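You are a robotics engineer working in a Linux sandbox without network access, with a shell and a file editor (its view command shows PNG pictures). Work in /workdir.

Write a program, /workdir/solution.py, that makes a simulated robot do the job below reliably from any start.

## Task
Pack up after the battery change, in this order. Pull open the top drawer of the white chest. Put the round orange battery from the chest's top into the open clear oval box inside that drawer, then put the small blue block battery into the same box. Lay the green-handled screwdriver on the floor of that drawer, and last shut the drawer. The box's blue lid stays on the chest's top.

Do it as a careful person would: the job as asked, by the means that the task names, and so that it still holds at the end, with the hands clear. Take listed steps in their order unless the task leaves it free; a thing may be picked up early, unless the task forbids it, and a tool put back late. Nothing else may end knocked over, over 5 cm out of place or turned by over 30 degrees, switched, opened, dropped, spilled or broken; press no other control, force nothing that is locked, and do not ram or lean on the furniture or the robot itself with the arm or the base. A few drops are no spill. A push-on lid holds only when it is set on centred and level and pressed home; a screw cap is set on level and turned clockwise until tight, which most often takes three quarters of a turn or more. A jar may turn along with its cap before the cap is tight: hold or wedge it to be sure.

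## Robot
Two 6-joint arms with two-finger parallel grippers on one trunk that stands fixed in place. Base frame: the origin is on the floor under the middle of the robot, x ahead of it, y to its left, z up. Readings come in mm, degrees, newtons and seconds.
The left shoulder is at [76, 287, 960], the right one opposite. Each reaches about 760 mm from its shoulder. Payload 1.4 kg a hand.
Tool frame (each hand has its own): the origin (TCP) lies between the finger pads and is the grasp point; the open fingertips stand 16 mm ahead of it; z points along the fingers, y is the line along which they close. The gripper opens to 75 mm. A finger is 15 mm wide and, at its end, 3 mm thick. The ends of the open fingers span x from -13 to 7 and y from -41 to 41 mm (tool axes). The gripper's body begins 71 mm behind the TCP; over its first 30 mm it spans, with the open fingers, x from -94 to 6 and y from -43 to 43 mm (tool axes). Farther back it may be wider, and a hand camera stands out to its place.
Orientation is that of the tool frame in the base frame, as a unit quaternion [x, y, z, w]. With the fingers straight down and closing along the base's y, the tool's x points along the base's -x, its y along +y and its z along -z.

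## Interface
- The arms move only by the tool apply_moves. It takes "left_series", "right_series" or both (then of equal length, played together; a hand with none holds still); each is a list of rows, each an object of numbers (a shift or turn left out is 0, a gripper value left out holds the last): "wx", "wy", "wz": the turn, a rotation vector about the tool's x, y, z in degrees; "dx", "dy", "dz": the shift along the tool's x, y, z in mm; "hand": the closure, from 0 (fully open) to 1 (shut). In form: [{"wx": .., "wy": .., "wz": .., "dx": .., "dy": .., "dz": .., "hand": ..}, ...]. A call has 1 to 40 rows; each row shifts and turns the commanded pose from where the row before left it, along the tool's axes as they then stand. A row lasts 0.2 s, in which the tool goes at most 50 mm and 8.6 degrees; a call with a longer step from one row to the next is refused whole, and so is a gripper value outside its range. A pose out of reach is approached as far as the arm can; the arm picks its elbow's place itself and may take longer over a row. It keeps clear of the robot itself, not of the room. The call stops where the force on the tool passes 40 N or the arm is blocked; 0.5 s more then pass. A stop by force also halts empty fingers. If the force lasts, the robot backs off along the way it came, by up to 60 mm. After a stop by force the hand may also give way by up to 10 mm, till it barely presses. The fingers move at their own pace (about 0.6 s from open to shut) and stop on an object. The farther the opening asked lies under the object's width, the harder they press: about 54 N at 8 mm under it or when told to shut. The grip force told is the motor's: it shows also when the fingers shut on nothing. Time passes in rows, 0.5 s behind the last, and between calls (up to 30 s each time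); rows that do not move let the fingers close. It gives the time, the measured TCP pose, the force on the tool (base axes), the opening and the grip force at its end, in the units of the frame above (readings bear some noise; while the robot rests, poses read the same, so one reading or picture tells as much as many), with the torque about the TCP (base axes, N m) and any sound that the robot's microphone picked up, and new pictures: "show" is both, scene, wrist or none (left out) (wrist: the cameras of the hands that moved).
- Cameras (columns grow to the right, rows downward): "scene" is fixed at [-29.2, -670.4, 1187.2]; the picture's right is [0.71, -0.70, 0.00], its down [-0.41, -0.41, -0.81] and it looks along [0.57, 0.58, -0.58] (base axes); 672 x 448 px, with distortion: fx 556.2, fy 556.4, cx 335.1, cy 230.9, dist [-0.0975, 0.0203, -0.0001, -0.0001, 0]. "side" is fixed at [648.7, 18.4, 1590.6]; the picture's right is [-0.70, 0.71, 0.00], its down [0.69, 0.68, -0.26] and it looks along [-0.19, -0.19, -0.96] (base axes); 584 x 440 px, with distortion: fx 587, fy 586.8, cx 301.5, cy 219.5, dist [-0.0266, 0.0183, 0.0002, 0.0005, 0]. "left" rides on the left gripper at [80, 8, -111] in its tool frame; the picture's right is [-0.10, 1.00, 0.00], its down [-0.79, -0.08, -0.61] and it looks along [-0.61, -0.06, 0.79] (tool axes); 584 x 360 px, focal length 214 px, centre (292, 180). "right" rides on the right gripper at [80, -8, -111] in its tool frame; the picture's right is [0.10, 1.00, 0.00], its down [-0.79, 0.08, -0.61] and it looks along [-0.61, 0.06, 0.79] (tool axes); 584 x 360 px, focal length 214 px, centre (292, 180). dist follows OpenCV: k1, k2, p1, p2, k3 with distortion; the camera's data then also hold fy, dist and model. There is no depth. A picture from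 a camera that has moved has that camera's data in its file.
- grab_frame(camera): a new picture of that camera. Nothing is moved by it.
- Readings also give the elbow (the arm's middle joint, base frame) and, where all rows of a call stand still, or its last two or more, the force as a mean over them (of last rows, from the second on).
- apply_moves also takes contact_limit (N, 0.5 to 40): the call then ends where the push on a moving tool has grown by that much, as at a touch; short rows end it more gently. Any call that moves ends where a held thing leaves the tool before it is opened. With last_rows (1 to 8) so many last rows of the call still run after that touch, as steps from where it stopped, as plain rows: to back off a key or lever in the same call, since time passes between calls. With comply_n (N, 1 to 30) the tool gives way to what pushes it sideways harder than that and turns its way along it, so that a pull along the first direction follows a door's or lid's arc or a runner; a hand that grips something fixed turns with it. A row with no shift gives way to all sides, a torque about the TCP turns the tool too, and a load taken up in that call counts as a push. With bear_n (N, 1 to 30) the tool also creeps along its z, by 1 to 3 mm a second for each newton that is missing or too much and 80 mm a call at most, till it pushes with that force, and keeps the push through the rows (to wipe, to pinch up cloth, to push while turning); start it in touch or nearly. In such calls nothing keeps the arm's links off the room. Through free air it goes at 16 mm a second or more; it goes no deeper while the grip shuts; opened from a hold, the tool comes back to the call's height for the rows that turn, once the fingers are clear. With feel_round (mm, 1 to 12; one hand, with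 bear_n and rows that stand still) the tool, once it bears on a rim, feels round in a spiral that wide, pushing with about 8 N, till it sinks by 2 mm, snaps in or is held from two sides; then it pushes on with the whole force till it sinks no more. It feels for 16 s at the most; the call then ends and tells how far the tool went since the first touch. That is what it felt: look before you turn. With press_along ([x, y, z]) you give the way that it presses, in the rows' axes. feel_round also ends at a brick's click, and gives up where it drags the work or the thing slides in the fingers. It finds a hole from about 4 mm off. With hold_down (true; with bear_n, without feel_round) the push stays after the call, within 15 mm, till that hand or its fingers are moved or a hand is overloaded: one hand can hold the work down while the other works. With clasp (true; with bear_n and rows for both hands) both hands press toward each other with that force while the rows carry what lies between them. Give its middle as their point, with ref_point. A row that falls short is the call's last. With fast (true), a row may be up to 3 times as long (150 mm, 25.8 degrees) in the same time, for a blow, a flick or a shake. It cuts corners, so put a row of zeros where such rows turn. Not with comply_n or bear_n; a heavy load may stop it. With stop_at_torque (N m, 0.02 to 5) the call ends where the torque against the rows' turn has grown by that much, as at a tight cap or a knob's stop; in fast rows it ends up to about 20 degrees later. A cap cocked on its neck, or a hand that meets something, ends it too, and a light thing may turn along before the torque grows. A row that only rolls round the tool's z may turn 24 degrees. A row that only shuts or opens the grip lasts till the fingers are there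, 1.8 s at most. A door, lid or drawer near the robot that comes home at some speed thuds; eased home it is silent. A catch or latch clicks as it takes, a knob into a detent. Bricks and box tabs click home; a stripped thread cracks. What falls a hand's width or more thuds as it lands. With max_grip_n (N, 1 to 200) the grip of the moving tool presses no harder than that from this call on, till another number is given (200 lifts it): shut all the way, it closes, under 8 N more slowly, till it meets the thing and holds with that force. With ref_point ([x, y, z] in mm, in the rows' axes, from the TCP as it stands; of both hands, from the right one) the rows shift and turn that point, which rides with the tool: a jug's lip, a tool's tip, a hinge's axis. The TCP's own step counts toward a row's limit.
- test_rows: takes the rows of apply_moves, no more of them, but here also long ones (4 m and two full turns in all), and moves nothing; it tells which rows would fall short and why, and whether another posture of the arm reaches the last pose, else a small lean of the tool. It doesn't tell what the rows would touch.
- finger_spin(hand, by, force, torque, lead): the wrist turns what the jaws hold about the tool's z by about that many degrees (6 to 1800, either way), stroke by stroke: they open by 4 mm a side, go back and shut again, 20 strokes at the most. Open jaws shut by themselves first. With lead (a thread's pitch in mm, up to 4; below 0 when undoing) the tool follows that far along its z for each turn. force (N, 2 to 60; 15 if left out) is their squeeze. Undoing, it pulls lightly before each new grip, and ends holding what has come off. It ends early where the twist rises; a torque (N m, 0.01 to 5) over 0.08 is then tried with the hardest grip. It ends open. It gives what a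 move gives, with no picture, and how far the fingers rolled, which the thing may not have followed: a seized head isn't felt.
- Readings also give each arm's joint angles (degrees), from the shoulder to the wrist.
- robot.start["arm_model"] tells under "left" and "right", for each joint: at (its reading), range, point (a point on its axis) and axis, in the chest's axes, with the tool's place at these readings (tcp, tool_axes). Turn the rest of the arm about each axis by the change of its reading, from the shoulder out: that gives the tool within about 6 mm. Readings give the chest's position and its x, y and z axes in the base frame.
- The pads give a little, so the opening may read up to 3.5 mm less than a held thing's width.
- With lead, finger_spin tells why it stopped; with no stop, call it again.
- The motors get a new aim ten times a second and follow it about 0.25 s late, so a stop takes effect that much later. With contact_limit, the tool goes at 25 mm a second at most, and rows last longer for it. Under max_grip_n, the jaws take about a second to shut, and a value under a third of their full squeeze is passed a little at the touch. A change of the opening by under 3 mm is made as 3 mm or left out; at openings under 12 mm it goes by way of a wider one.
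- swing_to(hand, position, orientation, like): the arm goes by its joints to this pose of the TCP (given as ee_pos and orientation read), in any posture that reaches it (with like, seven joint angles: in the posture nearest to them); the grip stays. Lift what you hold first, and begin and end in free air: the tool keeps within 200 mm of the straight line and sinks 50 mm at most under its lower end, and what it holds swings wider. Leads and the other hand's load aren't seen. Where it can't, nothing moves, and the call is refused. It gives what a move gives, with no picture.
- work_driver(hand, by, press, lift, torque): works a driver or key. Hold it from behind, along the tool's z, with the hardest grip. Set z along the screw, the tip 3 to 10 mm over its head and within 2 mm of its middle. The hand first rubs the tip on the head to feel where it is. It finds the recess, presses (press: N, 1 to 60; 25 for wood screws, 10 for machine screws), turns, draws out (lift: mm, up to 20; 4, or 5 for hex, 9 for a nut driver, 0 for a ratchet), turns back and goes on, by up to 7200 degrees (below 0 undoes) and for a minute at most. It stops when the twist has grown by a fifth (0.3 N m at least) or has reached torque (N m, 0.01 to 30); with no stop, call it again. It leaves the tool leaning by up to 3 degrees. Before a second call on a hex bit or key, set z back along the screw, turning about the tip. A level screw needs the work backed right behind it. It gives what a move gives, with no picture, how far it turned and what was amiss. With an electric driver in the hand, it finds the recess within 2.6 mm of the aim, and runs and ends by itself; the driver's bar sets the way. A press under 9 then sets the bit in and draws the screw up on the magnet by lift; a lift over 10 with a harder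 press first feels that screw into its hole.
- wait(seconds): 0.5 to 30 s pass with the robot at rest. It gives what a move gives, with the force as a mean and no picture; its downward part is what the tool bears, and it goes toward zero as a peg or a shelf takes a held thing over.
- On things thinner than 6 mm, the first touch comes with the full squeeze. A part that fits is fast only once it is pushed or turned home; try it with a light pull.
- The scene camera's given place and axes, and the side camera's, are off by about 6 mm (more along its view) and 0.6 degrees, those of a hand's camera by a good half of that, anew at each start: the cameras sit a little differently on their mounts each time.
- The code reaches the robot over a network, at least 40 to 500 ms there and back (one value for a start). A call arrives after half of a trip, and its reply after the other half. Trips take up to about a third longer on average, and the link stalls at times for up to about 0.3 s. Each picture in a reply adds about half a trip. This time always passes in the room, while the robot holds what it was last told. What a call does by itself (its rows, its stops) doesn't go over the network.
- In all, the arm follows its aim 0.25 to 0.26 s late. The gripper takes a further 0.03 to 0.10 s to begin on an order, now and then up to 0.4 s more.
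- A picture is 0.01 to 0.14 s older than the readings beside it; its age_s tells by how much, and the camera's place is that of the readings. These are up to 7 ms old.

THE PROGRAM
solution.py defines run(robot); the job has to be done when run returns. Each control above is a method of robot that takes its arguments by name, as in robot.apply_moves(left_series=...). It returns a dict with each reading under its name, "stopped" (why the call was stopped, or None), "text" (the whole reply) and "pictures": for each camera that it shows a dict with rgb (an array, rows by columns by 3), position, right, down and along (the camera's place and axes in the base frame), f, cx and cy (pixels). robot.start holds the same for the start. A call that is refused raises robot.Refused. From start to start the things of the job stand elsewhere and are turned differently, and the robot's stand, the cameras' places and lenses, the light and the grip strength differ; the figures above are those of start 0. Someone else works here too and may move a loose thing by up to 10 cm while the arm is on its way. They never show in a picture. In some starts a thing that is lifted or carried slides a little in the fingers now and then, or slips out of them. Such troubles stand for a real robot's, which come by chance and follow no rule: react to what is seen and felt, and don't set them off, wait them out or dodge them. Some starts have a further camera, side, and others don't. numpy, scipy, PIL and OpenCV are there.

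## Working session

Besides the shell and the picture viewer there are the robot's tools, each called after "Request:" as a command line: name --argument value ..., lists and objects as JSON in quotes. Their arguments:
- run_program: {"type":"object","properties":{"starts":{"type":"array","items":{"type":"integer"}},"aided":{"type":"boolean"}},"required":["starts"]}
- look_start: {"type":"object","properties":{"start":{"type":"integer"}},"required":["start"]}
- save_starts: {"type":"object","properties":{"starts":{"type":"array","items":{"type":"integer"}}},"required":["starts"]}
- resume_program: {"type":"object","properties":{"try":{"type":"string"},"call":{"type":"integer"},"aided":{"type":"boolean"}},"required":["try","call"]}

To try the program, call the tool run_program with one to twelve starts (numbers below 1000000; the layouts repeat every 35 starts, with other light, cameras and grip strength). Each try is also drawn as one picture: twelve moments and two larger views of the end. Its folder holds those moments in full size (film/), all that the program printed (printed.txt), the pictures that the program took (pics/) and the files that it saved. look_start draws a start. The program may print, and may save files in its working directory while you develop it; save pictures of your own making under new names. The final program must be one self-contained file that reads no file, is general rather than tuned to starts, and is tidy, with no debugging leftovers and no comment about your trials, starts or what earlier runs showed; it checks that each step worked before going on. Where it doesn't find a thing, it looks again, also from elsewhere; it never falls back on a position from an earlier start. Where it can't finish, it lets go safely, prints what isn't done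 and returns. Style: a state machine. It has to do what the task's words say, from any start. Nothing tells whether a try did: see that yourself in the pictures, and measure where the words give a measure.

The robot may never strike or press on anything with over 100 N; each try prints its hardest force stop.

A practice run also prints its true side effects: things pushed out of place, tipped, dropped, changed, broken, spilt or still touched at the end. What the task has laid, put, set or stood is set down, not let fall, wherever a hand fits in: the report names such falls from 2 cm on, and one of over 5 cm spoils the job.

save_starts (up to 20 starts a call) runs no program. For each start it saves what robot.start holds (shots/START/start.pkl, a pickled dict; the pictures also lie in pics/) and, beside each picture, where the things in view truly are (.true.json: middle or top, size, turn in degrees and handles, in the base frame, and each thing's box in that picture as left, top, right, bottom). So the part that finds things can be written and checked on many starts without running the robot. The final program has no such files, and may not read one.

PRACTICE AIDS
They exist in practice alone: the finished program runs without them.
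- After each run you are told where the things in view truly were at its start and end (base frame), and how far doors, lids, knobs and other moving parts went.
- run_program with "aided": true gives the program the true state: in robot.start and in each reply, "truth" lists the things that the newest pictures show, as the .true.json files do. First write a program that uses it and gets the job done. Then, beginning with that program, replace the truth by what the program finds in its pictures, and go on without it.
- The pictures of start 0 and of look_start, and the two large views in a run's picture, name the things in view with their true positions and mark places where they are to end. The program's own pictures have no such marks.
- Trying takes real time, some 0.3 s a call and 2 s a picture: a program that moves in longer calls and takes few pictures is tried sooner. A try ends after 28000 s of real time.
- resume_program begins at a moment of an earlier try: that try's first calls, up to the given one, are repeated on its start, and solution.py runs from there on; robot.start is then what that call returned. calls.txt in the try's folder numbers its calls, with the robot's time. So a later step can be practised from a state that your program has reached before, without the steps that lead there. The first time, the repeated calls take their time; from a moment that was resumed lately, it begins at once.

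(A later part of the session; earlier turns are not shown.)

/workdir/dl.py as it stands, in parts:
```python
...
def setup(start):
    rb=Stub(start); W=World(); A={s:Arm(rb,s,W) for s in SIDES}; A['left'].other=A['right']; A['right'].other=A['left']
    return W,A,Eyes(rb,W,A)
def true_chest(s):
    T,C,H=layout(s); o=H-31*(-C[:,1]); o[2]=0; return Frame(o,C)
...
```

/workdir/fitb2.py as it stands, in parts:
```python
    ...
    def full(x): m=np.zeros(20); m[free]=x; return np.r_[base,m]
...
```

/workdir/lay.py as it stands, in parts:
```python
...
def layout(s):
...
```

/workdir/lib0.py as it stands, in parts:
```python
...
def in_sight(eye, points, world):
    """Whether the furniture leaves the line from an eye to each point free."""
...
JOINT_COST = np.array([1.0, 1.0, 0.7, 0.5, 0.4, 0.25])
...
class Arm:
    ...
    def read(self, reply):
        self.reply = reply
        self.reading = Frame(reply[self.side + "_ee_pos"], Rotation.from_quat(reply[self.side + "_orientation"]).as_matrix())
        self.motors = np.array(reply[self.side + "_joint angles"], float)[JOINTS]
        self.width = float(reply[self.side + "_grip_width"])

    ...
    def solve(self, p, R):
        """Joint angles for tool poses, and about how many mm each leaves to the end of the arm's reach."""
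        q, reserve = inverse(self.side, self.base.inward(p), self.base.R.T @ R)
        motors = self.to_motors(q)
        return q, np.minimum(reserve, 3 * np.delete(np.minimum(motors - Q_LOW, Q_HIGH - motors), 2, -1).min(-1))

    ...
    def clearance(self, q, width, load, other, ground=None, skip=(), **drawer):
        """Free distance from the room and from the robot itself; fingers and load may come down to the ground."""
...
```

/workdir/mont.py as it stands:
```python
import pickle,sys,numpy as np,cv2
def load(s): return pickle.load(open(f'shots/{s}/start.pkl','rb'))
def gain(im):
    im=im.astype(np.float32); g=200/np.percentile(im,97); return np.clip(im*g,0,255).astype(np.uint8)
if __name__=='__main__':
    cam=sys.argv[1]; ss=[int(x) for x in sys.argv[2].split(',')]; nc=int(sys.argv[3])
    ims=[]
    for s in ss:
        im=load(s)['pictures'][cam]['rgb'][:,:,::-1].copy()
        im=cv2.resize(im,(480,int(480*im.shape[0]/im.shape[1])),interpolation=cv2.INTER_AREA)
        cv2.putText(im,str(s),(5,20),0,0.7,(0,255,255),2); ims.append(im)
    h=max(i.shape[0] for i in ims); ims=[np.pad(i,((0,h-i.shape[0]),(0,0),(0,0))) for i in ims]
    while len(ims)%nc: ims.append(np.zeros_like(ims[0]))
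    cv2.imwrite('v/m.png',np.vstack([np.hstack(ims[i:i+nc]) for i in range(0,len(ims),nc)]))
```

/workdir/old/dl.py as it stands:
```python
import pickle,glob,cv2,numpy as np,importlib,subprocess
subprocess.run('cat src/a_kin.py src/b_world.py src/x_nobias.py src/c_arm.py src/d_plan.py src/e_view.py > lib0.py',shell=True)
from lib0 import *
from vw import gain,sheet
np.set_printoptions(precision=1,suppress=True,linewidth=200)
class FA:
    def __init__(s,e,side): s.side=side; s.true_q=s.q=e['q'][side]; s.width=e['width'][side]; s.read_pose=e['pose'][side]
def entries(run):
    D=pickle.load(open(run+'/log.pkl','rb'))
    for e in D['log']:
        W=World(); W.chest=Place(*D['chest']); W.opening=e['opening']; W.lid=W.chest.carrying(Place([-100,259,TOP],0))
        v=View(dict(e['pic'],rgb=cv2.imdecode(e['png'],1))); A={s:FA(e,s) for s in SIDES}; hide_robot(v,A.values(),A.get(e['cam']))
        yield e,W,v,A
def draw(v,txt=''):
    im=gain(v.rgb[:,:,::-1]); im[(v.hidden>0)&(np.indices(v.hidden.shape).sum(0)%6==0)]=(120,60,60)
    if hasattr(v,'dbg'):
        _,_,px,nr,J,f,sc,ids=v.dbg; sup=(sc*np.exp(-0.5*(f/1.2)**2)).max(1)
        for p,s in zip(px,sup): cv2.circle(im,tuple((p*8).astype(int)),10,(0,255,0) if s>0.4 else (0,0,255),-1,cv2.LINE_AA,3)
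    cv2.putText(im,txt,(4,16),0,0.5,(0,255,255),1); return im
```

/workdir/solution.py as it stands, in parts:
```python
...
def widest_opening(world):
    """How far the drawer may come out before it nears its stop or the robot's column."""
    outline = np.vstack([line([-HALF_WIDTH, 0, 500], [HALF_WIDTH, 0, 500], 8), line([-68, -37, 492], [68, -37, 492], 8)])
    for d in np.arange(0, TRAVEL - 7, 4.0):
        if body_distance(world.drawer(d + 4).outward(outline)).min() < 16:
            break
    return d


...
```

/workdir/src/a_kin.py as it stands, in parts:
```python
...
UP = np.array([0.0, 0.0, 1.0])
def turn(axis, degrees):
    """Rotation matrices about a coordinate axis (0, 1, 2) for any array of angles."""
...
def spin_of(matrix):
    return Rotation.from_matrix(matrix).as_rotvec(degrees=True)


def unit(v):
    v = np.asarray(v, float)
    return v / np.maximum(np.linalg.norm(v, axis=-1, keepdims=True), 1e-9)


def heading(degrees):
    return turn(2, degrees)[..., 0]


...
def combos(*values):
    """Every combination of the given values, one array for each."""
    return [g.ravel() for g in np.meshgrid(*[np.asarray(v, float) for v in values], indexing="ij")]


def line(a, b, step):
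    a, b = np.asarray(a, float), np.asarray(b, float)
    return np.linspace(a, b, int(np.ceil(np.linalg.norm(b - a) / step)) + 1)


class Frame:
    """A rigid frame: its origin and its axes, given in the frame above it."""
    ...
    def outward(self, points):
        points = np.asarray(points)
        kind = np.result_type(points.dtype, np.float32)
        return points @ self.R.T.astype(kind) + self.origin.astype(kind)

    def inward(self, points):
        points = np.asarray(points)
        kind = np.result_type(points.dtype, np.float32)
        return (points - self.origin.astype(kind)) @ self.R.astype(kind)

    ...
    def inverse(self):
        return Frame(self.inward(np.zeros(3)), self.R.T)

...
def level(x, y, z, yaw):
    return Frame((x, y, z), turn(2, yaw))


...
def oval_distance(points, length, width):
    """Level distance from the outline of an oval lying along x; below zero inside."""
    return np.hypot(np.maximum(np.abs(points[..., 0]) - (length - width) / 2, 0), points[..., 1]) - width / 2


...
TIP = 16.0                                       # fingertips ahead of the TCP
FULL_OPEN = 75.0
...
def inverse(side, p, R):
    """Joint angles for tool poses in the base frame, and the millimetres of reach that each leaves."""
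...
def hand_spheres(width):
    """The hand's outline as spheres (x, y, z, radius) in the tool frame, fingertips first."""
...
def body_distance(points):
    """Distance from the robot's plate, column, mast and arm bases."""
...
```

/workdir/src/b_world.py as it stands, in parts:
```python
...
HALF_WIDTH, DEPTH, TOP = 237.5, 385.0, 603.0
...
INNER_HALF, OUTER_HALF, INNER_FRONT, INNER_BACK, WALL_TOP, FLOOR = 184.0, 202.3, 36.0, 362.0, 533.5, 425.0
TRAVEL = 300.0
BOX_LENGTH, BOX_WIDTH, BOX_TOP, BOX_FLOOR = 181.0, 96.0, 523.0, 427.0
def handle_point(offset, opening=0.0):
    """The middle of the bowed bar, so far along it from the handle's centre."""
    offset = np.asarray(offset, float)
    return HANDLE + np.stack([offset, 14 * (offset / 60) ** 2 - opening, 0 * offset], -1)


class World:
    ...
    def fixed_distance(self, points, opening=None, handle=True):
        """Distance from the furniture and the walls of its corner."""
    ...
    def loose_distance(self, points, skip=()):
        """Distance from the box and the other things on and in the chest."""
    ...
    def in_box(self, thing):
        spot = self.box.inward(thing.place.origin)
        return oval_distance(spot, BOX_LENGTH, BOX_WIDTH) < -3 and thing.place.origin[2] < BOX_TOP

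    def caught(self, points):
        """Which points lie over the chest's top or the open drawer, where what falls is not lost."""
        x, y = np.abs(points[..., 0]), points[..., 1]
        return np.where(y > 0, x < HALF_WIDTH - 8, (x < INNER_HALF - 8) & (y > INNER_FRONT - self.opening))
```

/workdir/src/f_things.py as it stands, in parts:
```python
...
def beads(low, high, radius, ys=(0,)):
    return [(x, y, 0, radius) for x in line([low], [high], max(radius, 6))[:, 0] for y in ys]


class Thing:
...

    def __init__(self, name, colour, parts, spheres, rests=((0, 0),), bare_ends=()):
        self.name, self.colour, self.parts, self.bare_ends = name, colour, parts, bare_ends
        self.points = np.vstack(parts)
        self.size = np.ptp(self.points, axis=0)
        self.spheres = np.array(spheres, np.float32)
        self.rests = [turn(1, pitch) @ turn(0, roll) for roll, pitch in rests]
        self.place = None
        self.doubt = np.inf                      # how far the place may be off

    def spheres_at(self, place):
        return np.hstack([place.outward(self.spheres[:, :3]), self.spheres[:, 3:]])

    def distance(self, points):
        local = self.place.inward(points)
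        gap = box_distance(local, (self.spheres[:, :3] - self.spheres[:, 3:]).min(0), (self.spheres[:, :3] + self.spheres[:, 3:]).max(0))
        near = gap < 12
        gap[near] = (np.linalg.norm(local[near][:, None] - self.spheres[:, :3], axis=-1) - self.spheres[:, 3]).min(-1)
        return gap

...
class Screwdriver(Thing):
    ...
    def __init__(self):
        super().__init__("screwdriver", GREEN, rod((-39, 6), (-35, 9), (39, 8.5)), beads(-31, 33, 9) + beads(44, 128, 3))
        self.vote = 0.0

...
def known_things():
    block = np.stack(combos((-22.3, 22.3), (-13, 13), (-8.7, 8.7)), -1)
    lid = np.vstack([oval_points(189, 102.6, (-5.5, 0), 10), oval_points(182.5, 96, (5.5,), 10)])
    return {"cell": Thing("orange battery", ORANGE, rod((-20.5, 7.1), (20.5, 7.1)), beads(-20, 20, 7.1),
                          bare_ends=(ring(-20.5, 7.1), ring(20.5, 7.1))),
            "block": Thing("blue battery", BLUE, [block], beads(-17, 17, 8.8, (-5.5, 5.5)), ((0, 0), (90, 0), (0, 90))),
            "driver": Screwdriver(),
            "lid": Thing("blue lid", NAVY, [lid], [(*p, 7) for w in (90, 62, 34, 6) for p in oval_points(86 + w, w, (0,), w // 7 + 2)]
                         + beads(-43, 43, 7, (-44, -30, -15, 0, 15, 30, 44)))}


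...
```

```bash
cd /workdir && export OMP_NUM_THREADS=1 OPENBLAS_NUM_THREADS=1 && cat > src/g_plan.py <<'E'


# ---------------------------------------------------------------- choosing poses

HANDLE_JAWS = 30.0
HOVER = 50.0
UNFIT = 300.0                                    # plans that cost this much can't be carried out
DOWN = turn(1, 180)


def search(arm, propose, ranges, width, load=None, least=4.0, plenty=12.0, near=None, **context):
    """The cheapest of the proposed tool poses that the arm can take and leave again, or None.

    propose turns rows of values into arrays, among them cost, p, R and the way out. With near, an earlier
    plan, only poses close to that one are tried.
    """
    def strain(room, needed, enough):
        return 2 * np.maximum(enough - room, 0) + (room < needed) * (UNFIT + 3 * (needed - room))

    low, high = np.array(ranges, float).T
    if near is None:
        values = arm.rng.uniform(low, high, (5000, len(low)))
    else:
        values = np.clip(near.values + arm.rng.normal(size=(300, len(low))) * (high - low) * np.linspace(0, 0.03, 300)[:, None], low, high)
    for spread in (0.08, 0.04, 0.015, 0) if near is None else (0.01, 0):
        options = propose(values)
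        stops = options["p"][:, None] + np.linspace(0, 1, 5)[:, None] * options["way"][:, None]
        q, reserve = arm.solve(stops, options["R"][:, None])
        bound = options["cost"] + strain(reserve.min(1), 1.5, 12)
        if near is not None:
            bound += np.linalg.norm(spin_of(near.R.T @ options["R"]), axis=1)
        total = np.full(len(bound), np.inf)
        for chunk in np.array_split(np.argsort(bound)[:1200], 8):
            room, own = np.full((2, len(chunk)), np.inf)
            for k in (0, 4, 2, 1, 3) if options["way"].any() else (0,):
                keep = bound[chunk] + np.maximum(strain(room, least, plenty), strain(own, 6, 16)) < total.min() + 15
                chunk, room, own = chunk[keep], room[keep], own[keep]
                if len(chunk):
                    room, own = np.minimum((room, own), arm.clearance(q[chunk, k], width, load, arm.other.rest, **context))
            total[chunk] = bound[chunk] + np.maximum(strain(room, least, plenty), strain(own, 6, 16))
        order = np.argsort(total)[:min(20, np.isfinite(total).sum())]
        if not len(order):
            return None
        parents = np.tile(values[order], (400 // len(order), 1))
        noise = arm.rng.normal(size=parents.shape) * (high - low) * spread * arm.rng.random((len(parents), 1))
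        plan = SimpleNamespace(**{key: rows[order[0]] for key, rows in options.items()})
        plan.arm, plan.cost, plan.values, plan.width = arm, total[order[0]], values[order[0]], width
        values = np.vstack([values[order], np.clip(parents + noise, low, high)])
    return plan if plan.cost < UNFIT else None


def cheapest(plans):
    return min((plan for plan in plans if plan is not None), key=lambda plan: plan.cost, default=None)


def lacking(value, needed):
    """The cost of a value that falls short of what is needed."""
    return (value < needed) * (UNFIT + 3 * (needed - value))


def tipped(toward, tilt, yaw):
    """A tool that points down, turned by yaw and then tilted toward a heading."""
    return turn(2, toward) @ turn(1, -tilt) @ turn(2, yaw - toward) @ DOWN


def plan_view(arm, targets, distance, earlier=(), least=28.0):
    """A pose from which the hand's camera sees these points, from elsewhere than the earlier eyes."""
    middle = targets.mean(0)

    def propose(values):
        toward, tilt, yaw, ahead, aside, away = values.T
        R = tipped(toward, tilt, yaw)
        sight = (R @ unit(np.stack([ahead, aside, np.ones_like(aside)], -1))[..., None])[..., 0]
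        eye = middle - away[:, None] * sight
        local = (targets - eye[:, None]) @ (R @ arm.mount.R)
        u, v = np.abs(local[..., 0]) / np.maximum(local[..., 2], 1), local[..., 1] / np.maximum(local[..., 2], 1)
        seen = (u < 1.15) & (np.abs(v) < 0.72) & ((v < -0.16) | (u > v + 0.5)) & in_sight(eye[:, None], targets, arm.world)
        p = eye - R @ arm.mount.origin
        cost = 120 * (1 - seen.mean(1)) + 40 * np.abs(np.log(away / distance)) + 70 * (1 + sight[:, 2])
        cost += 0.08 * np.abs((arm.solve(p, R)[0] - arm.q) * JOINT_COST).max(1) + lacking(100 * seen.mean(1), 20)
        for old in earlier:
            cost += 0.4 * np.maximum(130 - np.linalg.norm(eye - old, axis=1), 0)
        return dict(cost=cost, p=p, R=R, way=0 * p)

    ranges = (-180, 180), (0, 75), (-180, 180), (-0.6, -0.15), (-0.6, 0.6), (0.7 * distance, 2.4 * distance)
    return search(arm, propose, ranges, arm.width, arm.load, least, least + 12)


def widest_opening(world):
    """How far the drawer may come out before it nears its stop or the robot's column."""
    outline = np.vstack([line([-HALF_WIDTH, 0, 500], [HALF_WIDTH, 0, 500], 8), line([-68, -39, 492], [68, -39, 492], 8)])
    openings = np.arange(0, TRAVEL - 2, 2.0)
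    room = body_distance(world.robot.inward(outline - openings[:, None, None] * [0, 1, 0])).min(1)
    return float(openings[np.minimum.accumulate(room) >= 16].max(initial=0))


def plan_stroke(arm, goal):
    """The hold on the handle that takes the drawer best toward the goal, or None."""
    world = arm.world
    tilt, lean, flip, twist, offset = combos(range(15, 71, 5), range(-60, 61, 10), (0, 180), (-12, 0, 12), (-25, 0, 25))
    R = turn(0, 180 + tilt) @ turn(1, lean) @ turn(2, flip + twist)
    comfort = np.abs(tilt - 40) + 0.4 * np.abs(lean) + 1.2 * np.abs(twist) + 0.5 * np.abs(offset)
    least = np.full(len(R), 20.0)

    def fits(keep, d, back):
        q, reserve = arm.solve(handle_point(offset[keep], d) - back * R[keep, :, 2], R[keep])
        keep, q, reserve = keep[reserve > 3], q[reserve > 3], reserve[reserve > 3]
        if not len(keep):
            return keep
        room, own = arm.clearance(q, HANDLE_JAWS, None, arm.other.rest, skip=[world.box], opening=d, handle=False)
        least[keep] = np.minimum.reduce([least[keep], reserve, own, room + 6])
        return keep[(room > 6) & (own > 6)]

    keep = fits(fits(np.arange(len(R)), world.opening, 0), world.opening, 40)
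    keep = keep[np.argsort(comfort[keep])[::max(1, len(keep) // 500)]]
    plans = []
    for d in line([world.opening], [goal], 20)[1:, 0]:
        keep = fits(keep, d, 0)
        ends = fits(keep, d, 32)
        if len(ends):
            cost = comfort[ends] + 3 * (20 - least[ends]) + (60 + abs(goal - d) if abs(goal - d) > 1 else 0)
            k = ends[np.argmin(cost)]
            plans.append(SimpleNamespace(arm=arm, cost=cost.min(), offset=offset[k], R=R[k], end=d))
    return cheapest(plans)


def plan_grasp(arm, thing, axis, flip, tilts=(-45, 60), near=None):
    """A grasp that closes along one of the thing's axes, or None."""
    place = thing.place
    closing = unit(place.R[:, axis] * [1, 1, 0]) * flip
    frame = np.column_stack([np.cross(closing, -UP), closing, -UP])
    extent = np.ptp(thing.points @ place.R.T @ frame, axis=0)
    width = float(min(thing.spans[axis] + 24, FULL_OPEN))
    ground = place.origin[2] - extent[2] / 2
    fingers = hand_spheres(width)
    fingers = fingers[fingers[:, 3] < 2, :3]
    tip, steps = np.array([0, 0, TIP]), np.arange(-40, 41, 1.0)
    play = max(min(extent[0] / 2 - 5, 25), 0.5)

    def propose(values):
        tilt, lean, twist, along, sideways = values.T
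        aligned, own = frame @ turn(2, twist) @ turn(0, lean), turn(1, tilt)
        R = aligned @ own
        depth = (extent[2] / 2 - 1 + ((fingers - tip) @ R[:, 2, :, None])[..., 0].min(1)) / -aligned[:, 2, 2]
        x, _, z = np.moveaxis(tip + np.stack(np.broadcast_arrays(steps, 0, -depth[:, None]), -1) @ own, -1, 0)
        on_pad = (x < 5) & (z < TIP) & (z > -4) & (x > -7 - 0.85 * (TIP - z))
        middle = (on_pad * steps).sum(1) / np.maximum(on_pad.sum(1), 1)
        bite = depth + np.maximum(-5 * own[:, 0, 2], 7 * own[:, 0, 2])
        offset = np.stack([-middle, 0 * depth, depth], -1)
        p = place.origin + along[:, None] * frame[:, 0] + (aligned @ offset[..., None])[..., 0] - R @ tip
        centre = tip - ((offset + along[:, None] * [1, 0, 0])[:, None] @ own)[:, 0]
        cost = 0.15 * np.abs(tilt) + 0.6 * np.abs(lean) + 0.02 * twist ** 2 + 0.4 * np.abs(along - thing.balance * frame[:, 0] @ place.R[:, 0])
        cost += 5 * np.maximum(5 - bite, 0) + lacking(bite, 2.5) + lacking(on_pad.sum(1), 6)
        return dict(cost=cost, p=p, R=R, way=HOVER * unit(UP - sideways[:, None] * R[:, :, 2]), centre=centre,
                    turned=np.swapaxes(own, 1, 2) @ frame.T @ place.R)

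    twist = 32 if extent[0] > 20 else 18
    plan = search(arm, propose, (tilts, (-16, 16), (-twist, twist), (-play, play), (0, 2)), width, near=near, ground=ground, skip=[thing])
    if plan is not None:
        plan.hold, plan.axis, plan.flip, plan.tilts = Frame(plan.centre, plan.turned), axis, flip, tilts
    return plan


def release_width(thing, hold):
    return float(thing.spans[np.argmax(np.abs(hold.R[1]))] + 6)


def plan_into_box(arm, thing, hold, near=None):
    """A pose that holds the thing as low in the box as the hand can go, or None."""
    world, box, width = arm.world, arm.world.box, release_width(thing, hold)
    load = thing.spheres_at(hold)
    spheres = np.vstack([hand_spheres(width), load])
    margin = np.r_[np.full(len(spheres) - len(load), 3.5), np.full(len(load), 7.0)] + spheres[:, 3]
    inside = [other for other in world.things.values() if other is not thing and other.place is not None and world.in_box(other)]
    beneath = np.vstack([np.zeros((0, 4))] + [other.spheres_at(other.place) for other in inside])

    def propose(values):
        toward, tilt, yaw, along, across, slant, rise = values.T
        R = tipped(toward, tilt, yaw)
        p = box.outward(np.stack([along, across, 0 * along], -1)) * [1, 1, 0] - R @ hold.origin
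        points = (p[:, None] + spheres[:, :3] @ np.swapaxes(R, 1, 2)).astype(np.float32)
        wall = oval_distance(box.inward(points), BOX_LENGTH, BOX_WIDTH)
        depth = (BOX_TOP - BOX_FLOOR) * np.clip((-wall - 2 - margin) / 3, 0, 1)
        lowest = np.where(wall > margin + 6, FLOOR + margin, BOX_TOP + margin - depth * 2)
        lowest = np.maximum(lowest, BOX_FLOOR + 1 + spheres[:, 3])
        for *spot, radius in beneath:
            over = np.hypot(points[..., 0] - spot[0], points[..., 1] - spot[1]) < spheres[:, 3] + radius
            lowest = np.where(over, np.maximum(lowest, spot[2] + radius + 2 + spheres[:, 3]), lowest)
        height = (lowest - points[..., 2]).max(1) + rise
        fall = height - BOX_FLOOR - thing.size.min() / 2
        out = unit(UP - slant[:, None] * R[:, :, 2])
        way = out * (np.maximum(BOX_TOP + 18 - height - (points[..., 2] - spheres[:, 3]).min(1), 15) / out[:, 2])[:, None]
        cost = 0.4 * fall + 1.2 * np.maximum(fall - 16, 0) + 40 * np.clip((fall - 40) / 8, 0, 1) + 0.1 * tilt + 2 * slant
        cost += lacking(-(wall + margin)[:, -len(load):].max(1), 0)
        return dict(cost=cost, p=p + height[:, None] * UP, R=R, way=way, fall=fall)

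    ranges = (-180, 180), (0, 70), (-180, 180), (-78, 78), (-32, 32), (0, 3), (0, 60)
    return search(arm, propose, ranges, width, load, 3.0, 6.0, near, skip=[thing, *inside])


def plan_lay(arm, thing, hold, ground, rate, near=None):
    """A pose that lays the thing on the chest's top or the drawer's floor where rate(places, axes) is low, or None."""
    world, width = arm.world, release_width(thing, hold) + 6
    load = thing.spheres_at(hold)
    fingers = hand_spheres(width)
    fingers = fingers[fingers[:, 3] < 2, :3]
    closing = np.array([0, 1.0, 0])
    lying = thing.lying_in(hold)
    tilted = np.array([np.cross(closing, -lying), closing, -lying])
    if ground == TOP:
        area = (-HALF_WIDTH + 40, HALF_WIDTH - 40), (25, DEPTH / 2)
    else:
        area = (-INNER_HALF, INNER_HALF), (INNER_FRONT - world.opening, 20)

    def propose(values):
        x, y, yaw, lean, slant = values.T
        R = turn(2, yaw) @ DOWN @ turn(0, lean) @ tilted
        heights = np.hstack([R[:, 2] @ fingers.T - 0.5, R[:, 2] @ load[:, :3].T - load[:, 3]])
        p = np.stack([x, y, 0 * x], -1) - R @ hold.origin
        p[:, 2] = ground - heights.min(1)
        fall = heights[:, len(fingers):].min(1) - heights.min(1)
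        points = p[:, None] + load[:, :3] @ np.swapaxes(R, 1, 2)
        raised = points + (ground + 40 - points[..., 2:]) * UP
        room = (np.minimum(world.fixed_distance(raised), world.loose_distance(points, [thing])) - load[:, 3]).min(1)
        if len(world.clutter) and ground != TOP:
            room = np.minimum(room, cdist(points[:, ::2].reshape(-1, 3), world.clutter).min(1).reshape(len(p), -1).min(1) - 10)
        out = unit(UP - slant[:, None] * R[:, :, 2])
        cost = rate(p + R @ hold.origin, R @ hold.R) + 0.3 * np.abs(lean) + 1.5 * fall + 2 * slant + lacking(-fall, -14)
        cost += 1.5 * np.maximum(22 - room, 0) + lacking(room, 7) + UNFIT * ~world.caught(points * [1, ground == TOP, 1] - (ground != TOP) * np.array([0, 1, 0])).all(1)
        return dict(cost=cost, p=p, R=R, way=out * ((45 if ground == TOP else BOX_TOP + 25 - FLOOR) / out[:, 2:]), fall=fall)

    return search(arm, propose, (*area, (-180, 180), (-50, 50), (0, 2)), width, load, 5.0, 14.0, near, ground=ground, skip=[thing])
E
python - <<'E'
def sub(path, a, b):
    s=open(path).read(); assert s.count(a)==1, (path,a,s.count(a)); open(path,'w').write(s.replace(a,b))
f='/workdir/src/f_things.py'
sub(f,'rests=((0, 0),), bare_ends=()):\n        self.name, self.colour, self.parts, self.bare_ends = name, colour, parts, bare_ends',
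 'spans=(), rests=((0, 0),), bare_ends=(), balance=0.0):\n        self.name, self.colour, self.parts, self.bare_ends = name, colour, parts, bare_ends\n        self.spans, self.balance = spans, balance   # its width in the jaws along each axis; where its weight sits')
sub(f,'beads(-31, 33, 9) + beads(44, 128, 3))','beads(-31, 33, 9) + beads(44, 128, 3),\n                         (170, 18, 18), balance=12.0)')
sub(f,'beads(-20, 20, 7.1),\n','beads(-21, 21, 7.1), (50, 14.2, 14.2),\n')
sub(f,'beads(-17, 17, 8.8, (-5.5, 5.5)), ((0, 0)','beads(-17, 17, 8.8, (-5.5, 5.5)), (48, 26, 17.5),\n                           ((0, 0)')
sub(f,'    def distance(self, points):','''    def lying_in(self, hold):
        """The upward way, in the tool frame, once the thing lies flat with the fingers above it."""
        long = np.argmax(np.where(np.abs(hold.R[1]) < 0.7, self.spans, 0))
        up = unit(np.cross(hold.R[:, long], [0, 1.0, 0]))
        return up * -np.sign(up[2])

    def distance(self, points):''')
E
cat > t17.py <<'E'
from dl import *
V=pickle.load(open('views.pkl','rb'))
def world_of(s,box=None,opening=None):
    W,A,E=setup(load(s)); F=true_chest(s); W.robot=F.inverse(); T,_,_=layout(s); W.things=known_things()
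    for a in A.values(): a.base=W.robot
    for k,n in dict(cell='zinc-carbon battery',block='block battery',driver='cross-head screwdriver').items():
        t=T[n]; y=t['yaw']-F.yaw+90*(k=='block'); c=F.inward(np.array(t['centre'],float))+heading(y)*dict(cell=-4.5,block=1.9,driver=-45.5)[k]
        c[2]=TOP+dict(cell=7.1,block=8.7,driver=9)[k]; W.things[k].place=level(*c,y)
    W.things['lid'].place=level(-100,259,608.5,0)
    W.opening=widest_opening(W)
    if box is not None: W.box=level(box[0],box[1]-W.opening,FLOOR,box[2])
    return W,A,E
BOX={}
for run in V:
    s=int(run.split('start')[1]); x=V[run][-1]; b=[k for k in x['T'] if 'oval' in k]
    if b: t=x['T'][b[0]]; BOX[s]=(t['c'][0],t['c'][1]+x['true_opening'],t['a'])
if __name__=='__main__':
  for s in list(BOX)[int(sys.argv[1])::2]:
    W,A,E=world_of(s,BOX[s]); print('==',s,W.opening,np.array(BOX[s]))
    for k in ('cell','block'):
        th=W.things[k]
        for side,a in A.items():
            t0=time.time(); g=cheapest(plan_grasp(a,th,ax,f) for ax in (1,) for f in (1,-1)); t1=time.time()
            hold=g.hold if g else Frame((0,0,10),DOWN)
            p=plan_into_box(a,th,hold)
            print(k,side,'grasp',g and (round(g.cost),g.values[:4]),'| box',p and (round(p.cost),'fall',round(p.fall),p.values[1:]),round(t1-t0,1),round(time.time()-t1,1))
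E
(python t17.py 0 > o0.txt 2>&1 & python t17.py 1 > o1.txt 2>&1; wait; cat o0.txt o1.txt)
```

```text
lib0.py:1293: RuntimeWarning: invalid value encountered in multiply
  return 2 * np.maximum(enough - room, 0) + (room < needed) * (UNFIT + 3 * (needed - room))
== 17 296.0 [ -0.7 263.9 289. ]
cell left grasp None | box None 0.1 0.1
cell right grasp None | box None 0.0 0.1
block left grasp None | box None 0.0 0.1
block right grasp None | box None 0.1 0.1
== 32 296.0 [  7.  149.2 -28. ]
cell left grasp None | box None 0.1 0.1
cell right grasp None | box None 0.1 0.1
block left grasp None | box None 0.1 0.1
block right grasp None | box None 0.1 0.1
== 10 296.0 [  9.  191.8  -9. ]
cell left grasp None | box None 0.1 0.1
cell right grasp None | box None 0.1 0.1
block left grasp None | box None 0.1 0.1
block right grasp None | box None 0.1 0.1
== 2 296.0 [  9.2 110.2 173. ]
cell left grasp None | box None 0.1 0.1
cell right grasp None | box None 0.1 0.1
block left grasp None | box None 0.1 0.1
block right grasp None | box None 0.1 0.1
== 4 296.0 [  1.  278.4 -53. ]
cell left grasp None | box None 0.1 0.1
cell right grasp None | box None 0.1 0.1
block left grasp None | box None 0.1 0.1
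block right grasp None | box None 0.1 0.1
== 6 296.0 [-96.2 268.2 286. ]
cell left grasp None | box None 0.1 0.1
cell right grasp None | box None 0.1 0.1
block left grasp None | box None 0.1 0.1
block right grasp None | box None 0.1 0.1
lib0.py:1293: RuntimeWarning: invalid value encountered in multiply
  return 2 * np.maximum(enough - room, 0) + (room < needed) * (UNFIT + 3 * (needed - room))
== 21 296.0 [ -65.  208. -239.]
cell left grasp None | box None 0.1 0.1
cell right grasp None | box None 0.0 0.1
block left grasp None | box None 0.0 0.1
block right grasp None | box None 0.1 0.1
== 1 296.0 [-117.4  153.2  262. ]
cell left grasp None | box None 0.1 0.1
cell right grasp None | box None 0.1 0.1
block left grasp None | box None 0.1 0.1
block right grasp None | box None 0.1 0.1
== 11 272.0 [-43.8 282.8  38. ]
cell left grasp None | box None 0.0 0.1
cell right grasp None | box None 0.1 0.1
block left grasp None | box None 0.1 0.1
block right grasp None | box None 0.1 0.1
== 3 296.0 [-67.9 218.9 -36. ]
cell left grasp None | box None 0.1 0.1
cell right grasp None | box None 0.1 0.1
block left grasp None | box None 0.1 0.1
block right grasp None | box None 0.1 0.1
== 5 296.0 [-15.6 158.4  29. ]
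cell left grasp None | box None 0.1 0.1
cell right grasp None | box None 0.1 0.1
block left grasp None | box None 0.1 0.1
block right grasp None | box None 0.1 0.1
== 8 296.0 [ -5.7 241.3 -36. ]
cell left grasp None | box None 0.1 0.1
cell right grasp None | box None 0.1 0.1
block left grasp None | box None 0.1 0.1
block right grasp None | box None 0.1 0.1
```

```bash
cd /workdir && export OMP_NUM_THREADS=1 OPENBLAS_NUM_THREADS=1 && sed -i 's/room, own = np.full((2, len(chunk)), np.inf)/room, own = np.full((2, len(chunk)), 1e3)/' src/g_plan.py && (python t17.py 0 > o0.txt 2>&1 & python t17.py 1 > o1.txt 2>&1; wait; cat o0.txt o1.txt)
```

```text
== 17 296.0 [ -0.7 263.9 289. ]
cell left grasp (21, array([-45. ,  -4.5, -23.2,   0.7])) | box (41, 'fall', 35, array([  31.8, -173.3,   -4.4,    1. ,    0.6,   13.6])) 0.9 0.3
cell right grasp (7, array([26.9, -3.6,  6.9, -0.5])) | box (48, 'fall', 39, array([  32. , -178.1,    1.2,    0.4,    0.5,   11.1])) 1.2 0.2
block left grasp (1, array([-1.6,  1.5, -0.9, -0. ])) | box (38, 'fall', 31, array([  24.6, -171.9,    0.5,    4.4,    0.8,    0.8])) 1.6 0.3
block right grasp (0, array([ 0.4, -0.2, -3.2, -0. ])) | box (45, 'fall', 33, array([  24.7, -180. ,   28.5,   -8.9,    2.9,    1. ])) 1.3 0.4
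== 32 296.0 [  7.  149.2 -28. ]
cell left grasp None | box (91, 'fall', 46, array([ 38. , 163.6,  12.2,  11.4,   1.7,   8.2])) 0.5 0.2
cell right grasp (0, array([ 0.1, -0.2,  0. ,  0.2])) | box (23, 'fall', 22, array([ 16. , 168.1,  25.7, -14.1,   1.6,   0. ])) 1.5 0.4
block left grasp None | box (66, 'fall', 40, array([  43.8, -176.1,   -8.5,    0.9,    0. ,    1.9])) 0.6 0.2
block right grasp (0, array([0.2, 0. , 0.5, 0.3])) | box (30, 'fall', 27, array([  4.1, 150.1,  33.6,   2.3,   1.3,   0.4])) 1.4 0.5
== 10 296.0 [  9.  191.8  -9. ]
cell left grasp None | box (44, 'fall', 35, array([  33.1, -149. ,   -1.4,    7.4,    0.8,    6.3])) 0.6 0.3
cell right grasp (0, array([ 0.3, -0. , -1.4, -0. ])) | box (17, 'fall', 17, array([ 19. , 176.2,  12.8,  -9.7,   2.7,   1.3])) 1.3 0.4
block left grasp (9, array([-44.6,   2. ,   6.1,   0.2])) | box (45, 'fall', 33, array([ 34.6, 142.6,  -4.4,   5.5,   2.3,   0. ])) 1.2 0.3
block right grasp (0, array([0.2, 0. , 0.5, 0.3])) | box (38, 'fall', 30, array([  11.3, -180. ,   31.2,   -6.8,    1.5,    2.1])) 1.4 0.5
== 2 296.0 [  9.2 110.2 173. ]
cell left grasp None | box (13, 'fall', 14, array([   9.4, -180. ,  -31.2,    0.5,    2.6,    1.4])) 0.5 0.5
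cell right grasp None | box (123, 'fall', 56, array([ 32.2, 152.7, -35.7,   2.6,   2. ,   3.4])) 0.4 0.5
block left grasp (37, array([-45. ,   9.7,  30.7,   0.8])) | box (17, 'fall', 17, array([  15.7, -180. ,   -7.5,    5.7,    0.9,    0. ])) 0.8 0.4
block right grasp (3, array([-18.7,   0.1,   1. ,  -0.1])) | box (129, 'fall', 64, array([  39.8, -110.9,    0.6,   -2.8,    0.3,   16.8])) 1.1 0.3
== 4 296.0 [  1.  278.4 -53. ]
cell left grasp None | box None 0.6 0.3
cell right grasp (1, array([0.1, 0.4, 2.2, 0.8])) | box (91, 'fall', 46, array([  11.9, -180. ,   43.5,    0.5,    2.1,    0.1])) 1.4 0.3
block left grasp None | box None 0.7 0.3
block right grasp (1, array([ 0.6,  0.1, -4.3,  0.3])) | box (51, 'fall', 36, array([  20.1, -180. ,   32.7,   -4.7,    2.6,    0.6])) 1.5 0.2
== 6 296.0 [-96.2 268.2 286. ]
cell left grasp None | box (135, 'fall', 64, array([ 46.6, 137. ,  31.7,  14.1,   0.4,   0.8])) 0.4 0.4
cell right grasp None | box (180, 'fall', 95, array([49.9, 69.9, 47.9, 15.6,  1.1,  3.6])) 0.4 0.4
block left grasp None | box (141, 'fall', 67, array([50.2, 86.8, 21.2, -6.8,  1.9,  0.7])) 0.5 0.5
block right grasp (2, array([-12.7,   0.1,   2. ,  -0.2])) | box (196, 'fall', 106, array([ 44.2, -89.2,  38.8,  17.3,   1. ,  10.9])) 1.2 0.4
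== 21 296.0 [ -65.  208. -239.]
cell left grasp None | box (120, 'fall', 57, array([ 49.4, 171.7, -19.9,  17.6,   0.2,   0.7])) 0.5 0.5
cell right grasp (3, array([-16.6,   0.1,  -2. ,   0.2])) | box (21, 'fall', 20, array([ 10.9, 114.9, -26.5,   6.8,   2.8,   4.3])) 1.3 0.4
block left grasp (15, array([-44.3,   6.5,  14.3,   0.4])) | box (119, 'fall', 54, array([ 48.3, 179.6,   1.5,   4.6,   1.1,   5.8])) 0.9 0.5
block right grasp (0, array([0.2, 0. , 0.5, 0.3])) | box (45, 'fall', 32, array([  14.8, -162.2,   32.9,   -6.8,    2.6,    1. ])) 1.1 0.4
== 1 296.0 [-117.4  153.2  262. ]
cell left grasp None | box (26, 'fall', 24, array([ 16.2,  75.2, -13.6,  -0.1,   2.8,   7.7])) 0.6 0.3
cell right grasp (9, array([-42.6,   0.1,  -0.7,   5.8])) | box (147, 'fall', 71, array([ 52.1, 180. , -30.7,  -1.5,   1.6,   0.5])) 0.9 0.5
block left grasp (44, array([-45. , -11.3, -31.7,   3.8])) | box (11, 'fall', 16, array([  18.5, -178.6,    1.5,    3.9,    1. ,    1.5])) 0.9 0.4
block right grasp (0, array([-0.5,  0.1,  1. , -0.2])) | box (155, 'fall', 78, array([  60. , -179.5,  -29.8,   -5.6,    0.8,    2.3])) 1.3 0.5
== 11 272.0 [-43.8 282.8  38. ]
cell left grasp None | box (135, 'fall', 65, array([ 21.3,   3.8, -48.6,   2.3,   1.9,   0. ])) 0.5 0.4
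cell right grasp (6, array([-36.7,  -0.1,   1.5,   0. ])) | box (137, 'fall', 69, array([  19.4, -103.6,  -47.2,    2.5,    0. ,    4.8])) 1.1 0.3
block left grasp (12, array([ 11.9,   8.2, -16. ,   0.1])) | box (137, 'fall', 66, array([  26.4, -180. ,  -39.5,    0.1,    1.6,    0.7])) 1.2 0.5
block right grasp (0, array([0.2, 0. , 0.5, 0.3])) | box (161, 'fall', 82, array([ 55.6, 105.7, -48.3,   4. ,   0.9,   1.7])) 1.3 0.5
== 3 296.0 [-67.9 218.9 -36. ]
cell left grasp None | box (86, 'fall', 43, array([37.3, 68.3,  1.1,  6. ,  1.4, 13.7])) 0.4 0.2
cell right grasp (32, array([-45. ,  -4.5, -19. ,  15.3])) | box (135, 'fall', 66, array([ 26.4, -80.4,  42.4,   4.7,   0.8,   6.6])) 0.7 0.4
block left grasp None | box (64, 'fall', 39, array([ 43.4,  64.1, -15.2,   7.5,   1.9,   0.1])) 0.5 0.2
block right grasp (2, array([-12.7,   0.1,   2. ,  -0.2])) | box (151, 'fall', 77, array([ 52.5, 174.7,  24.1,  -6.7,   0.3,  11. ])) 1.3 0.4
== 5 296.0 [-15.6 158.4  29. ]
cell left grasp (21, array([-42.3,  -4.6, -23.6,  -0.5])) | box (9, 'fall', 16, array([  16.3, -147.2,   -9.1,   -7.7,    0.5,    4.9])) 1.2 0.5
cell right grasp (4, array([-24. ,  -0.3,   0.9,   0.3])) | box (63, 'fall', 39, array([  31.5, -161. ,   22. ,    6. ,    1.4,    7.1])) 1.2 0.2
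block left grasp (12, array([13.7, -8.3, 16.1,  0. ])) | box (24, 'fall', 23, array([  4.6,  28.8, -46.7,   1.6,   1.9,   1.7])) 1.1 0.4
block right grasp (1, array([-3.9,  0.1,  3.4, -0.2])) | box (111, 'fall', 54, array([ 30.2, 178.3,  26.4,   5.9,   0.7,   8.1])) 1.2 0.4
== 8 296.0 [ -5.7 241.3 -36. ]
cell left grasp None | box (47, 'fall', 39, array([27.2, 95. , 36.6, 11.8,  0.6,  9. ])) 0.5 0.2
cell right grasp None | box (147, 'fall', 75, array([ 39.4, 138.3,  37.5, -10.8,   0.7,  18.8])) 0.4 0.4
block left grasp (37, array([-45. ,   9.7,  30.7,   0.8])) | box (51, 'fall', 36, array([26.5, 64.7, 13.6, -1. ,  2.7, 16.1])) 0.7 0.2
block right grasp (3, array([-18.7,   0.1,   1. ,  -0.1])) | box (135, 'fall', 66, array([ 45.2, 153.7,  29.1, -15.5,   1.6,   2.2])) 1.0 0.4
```

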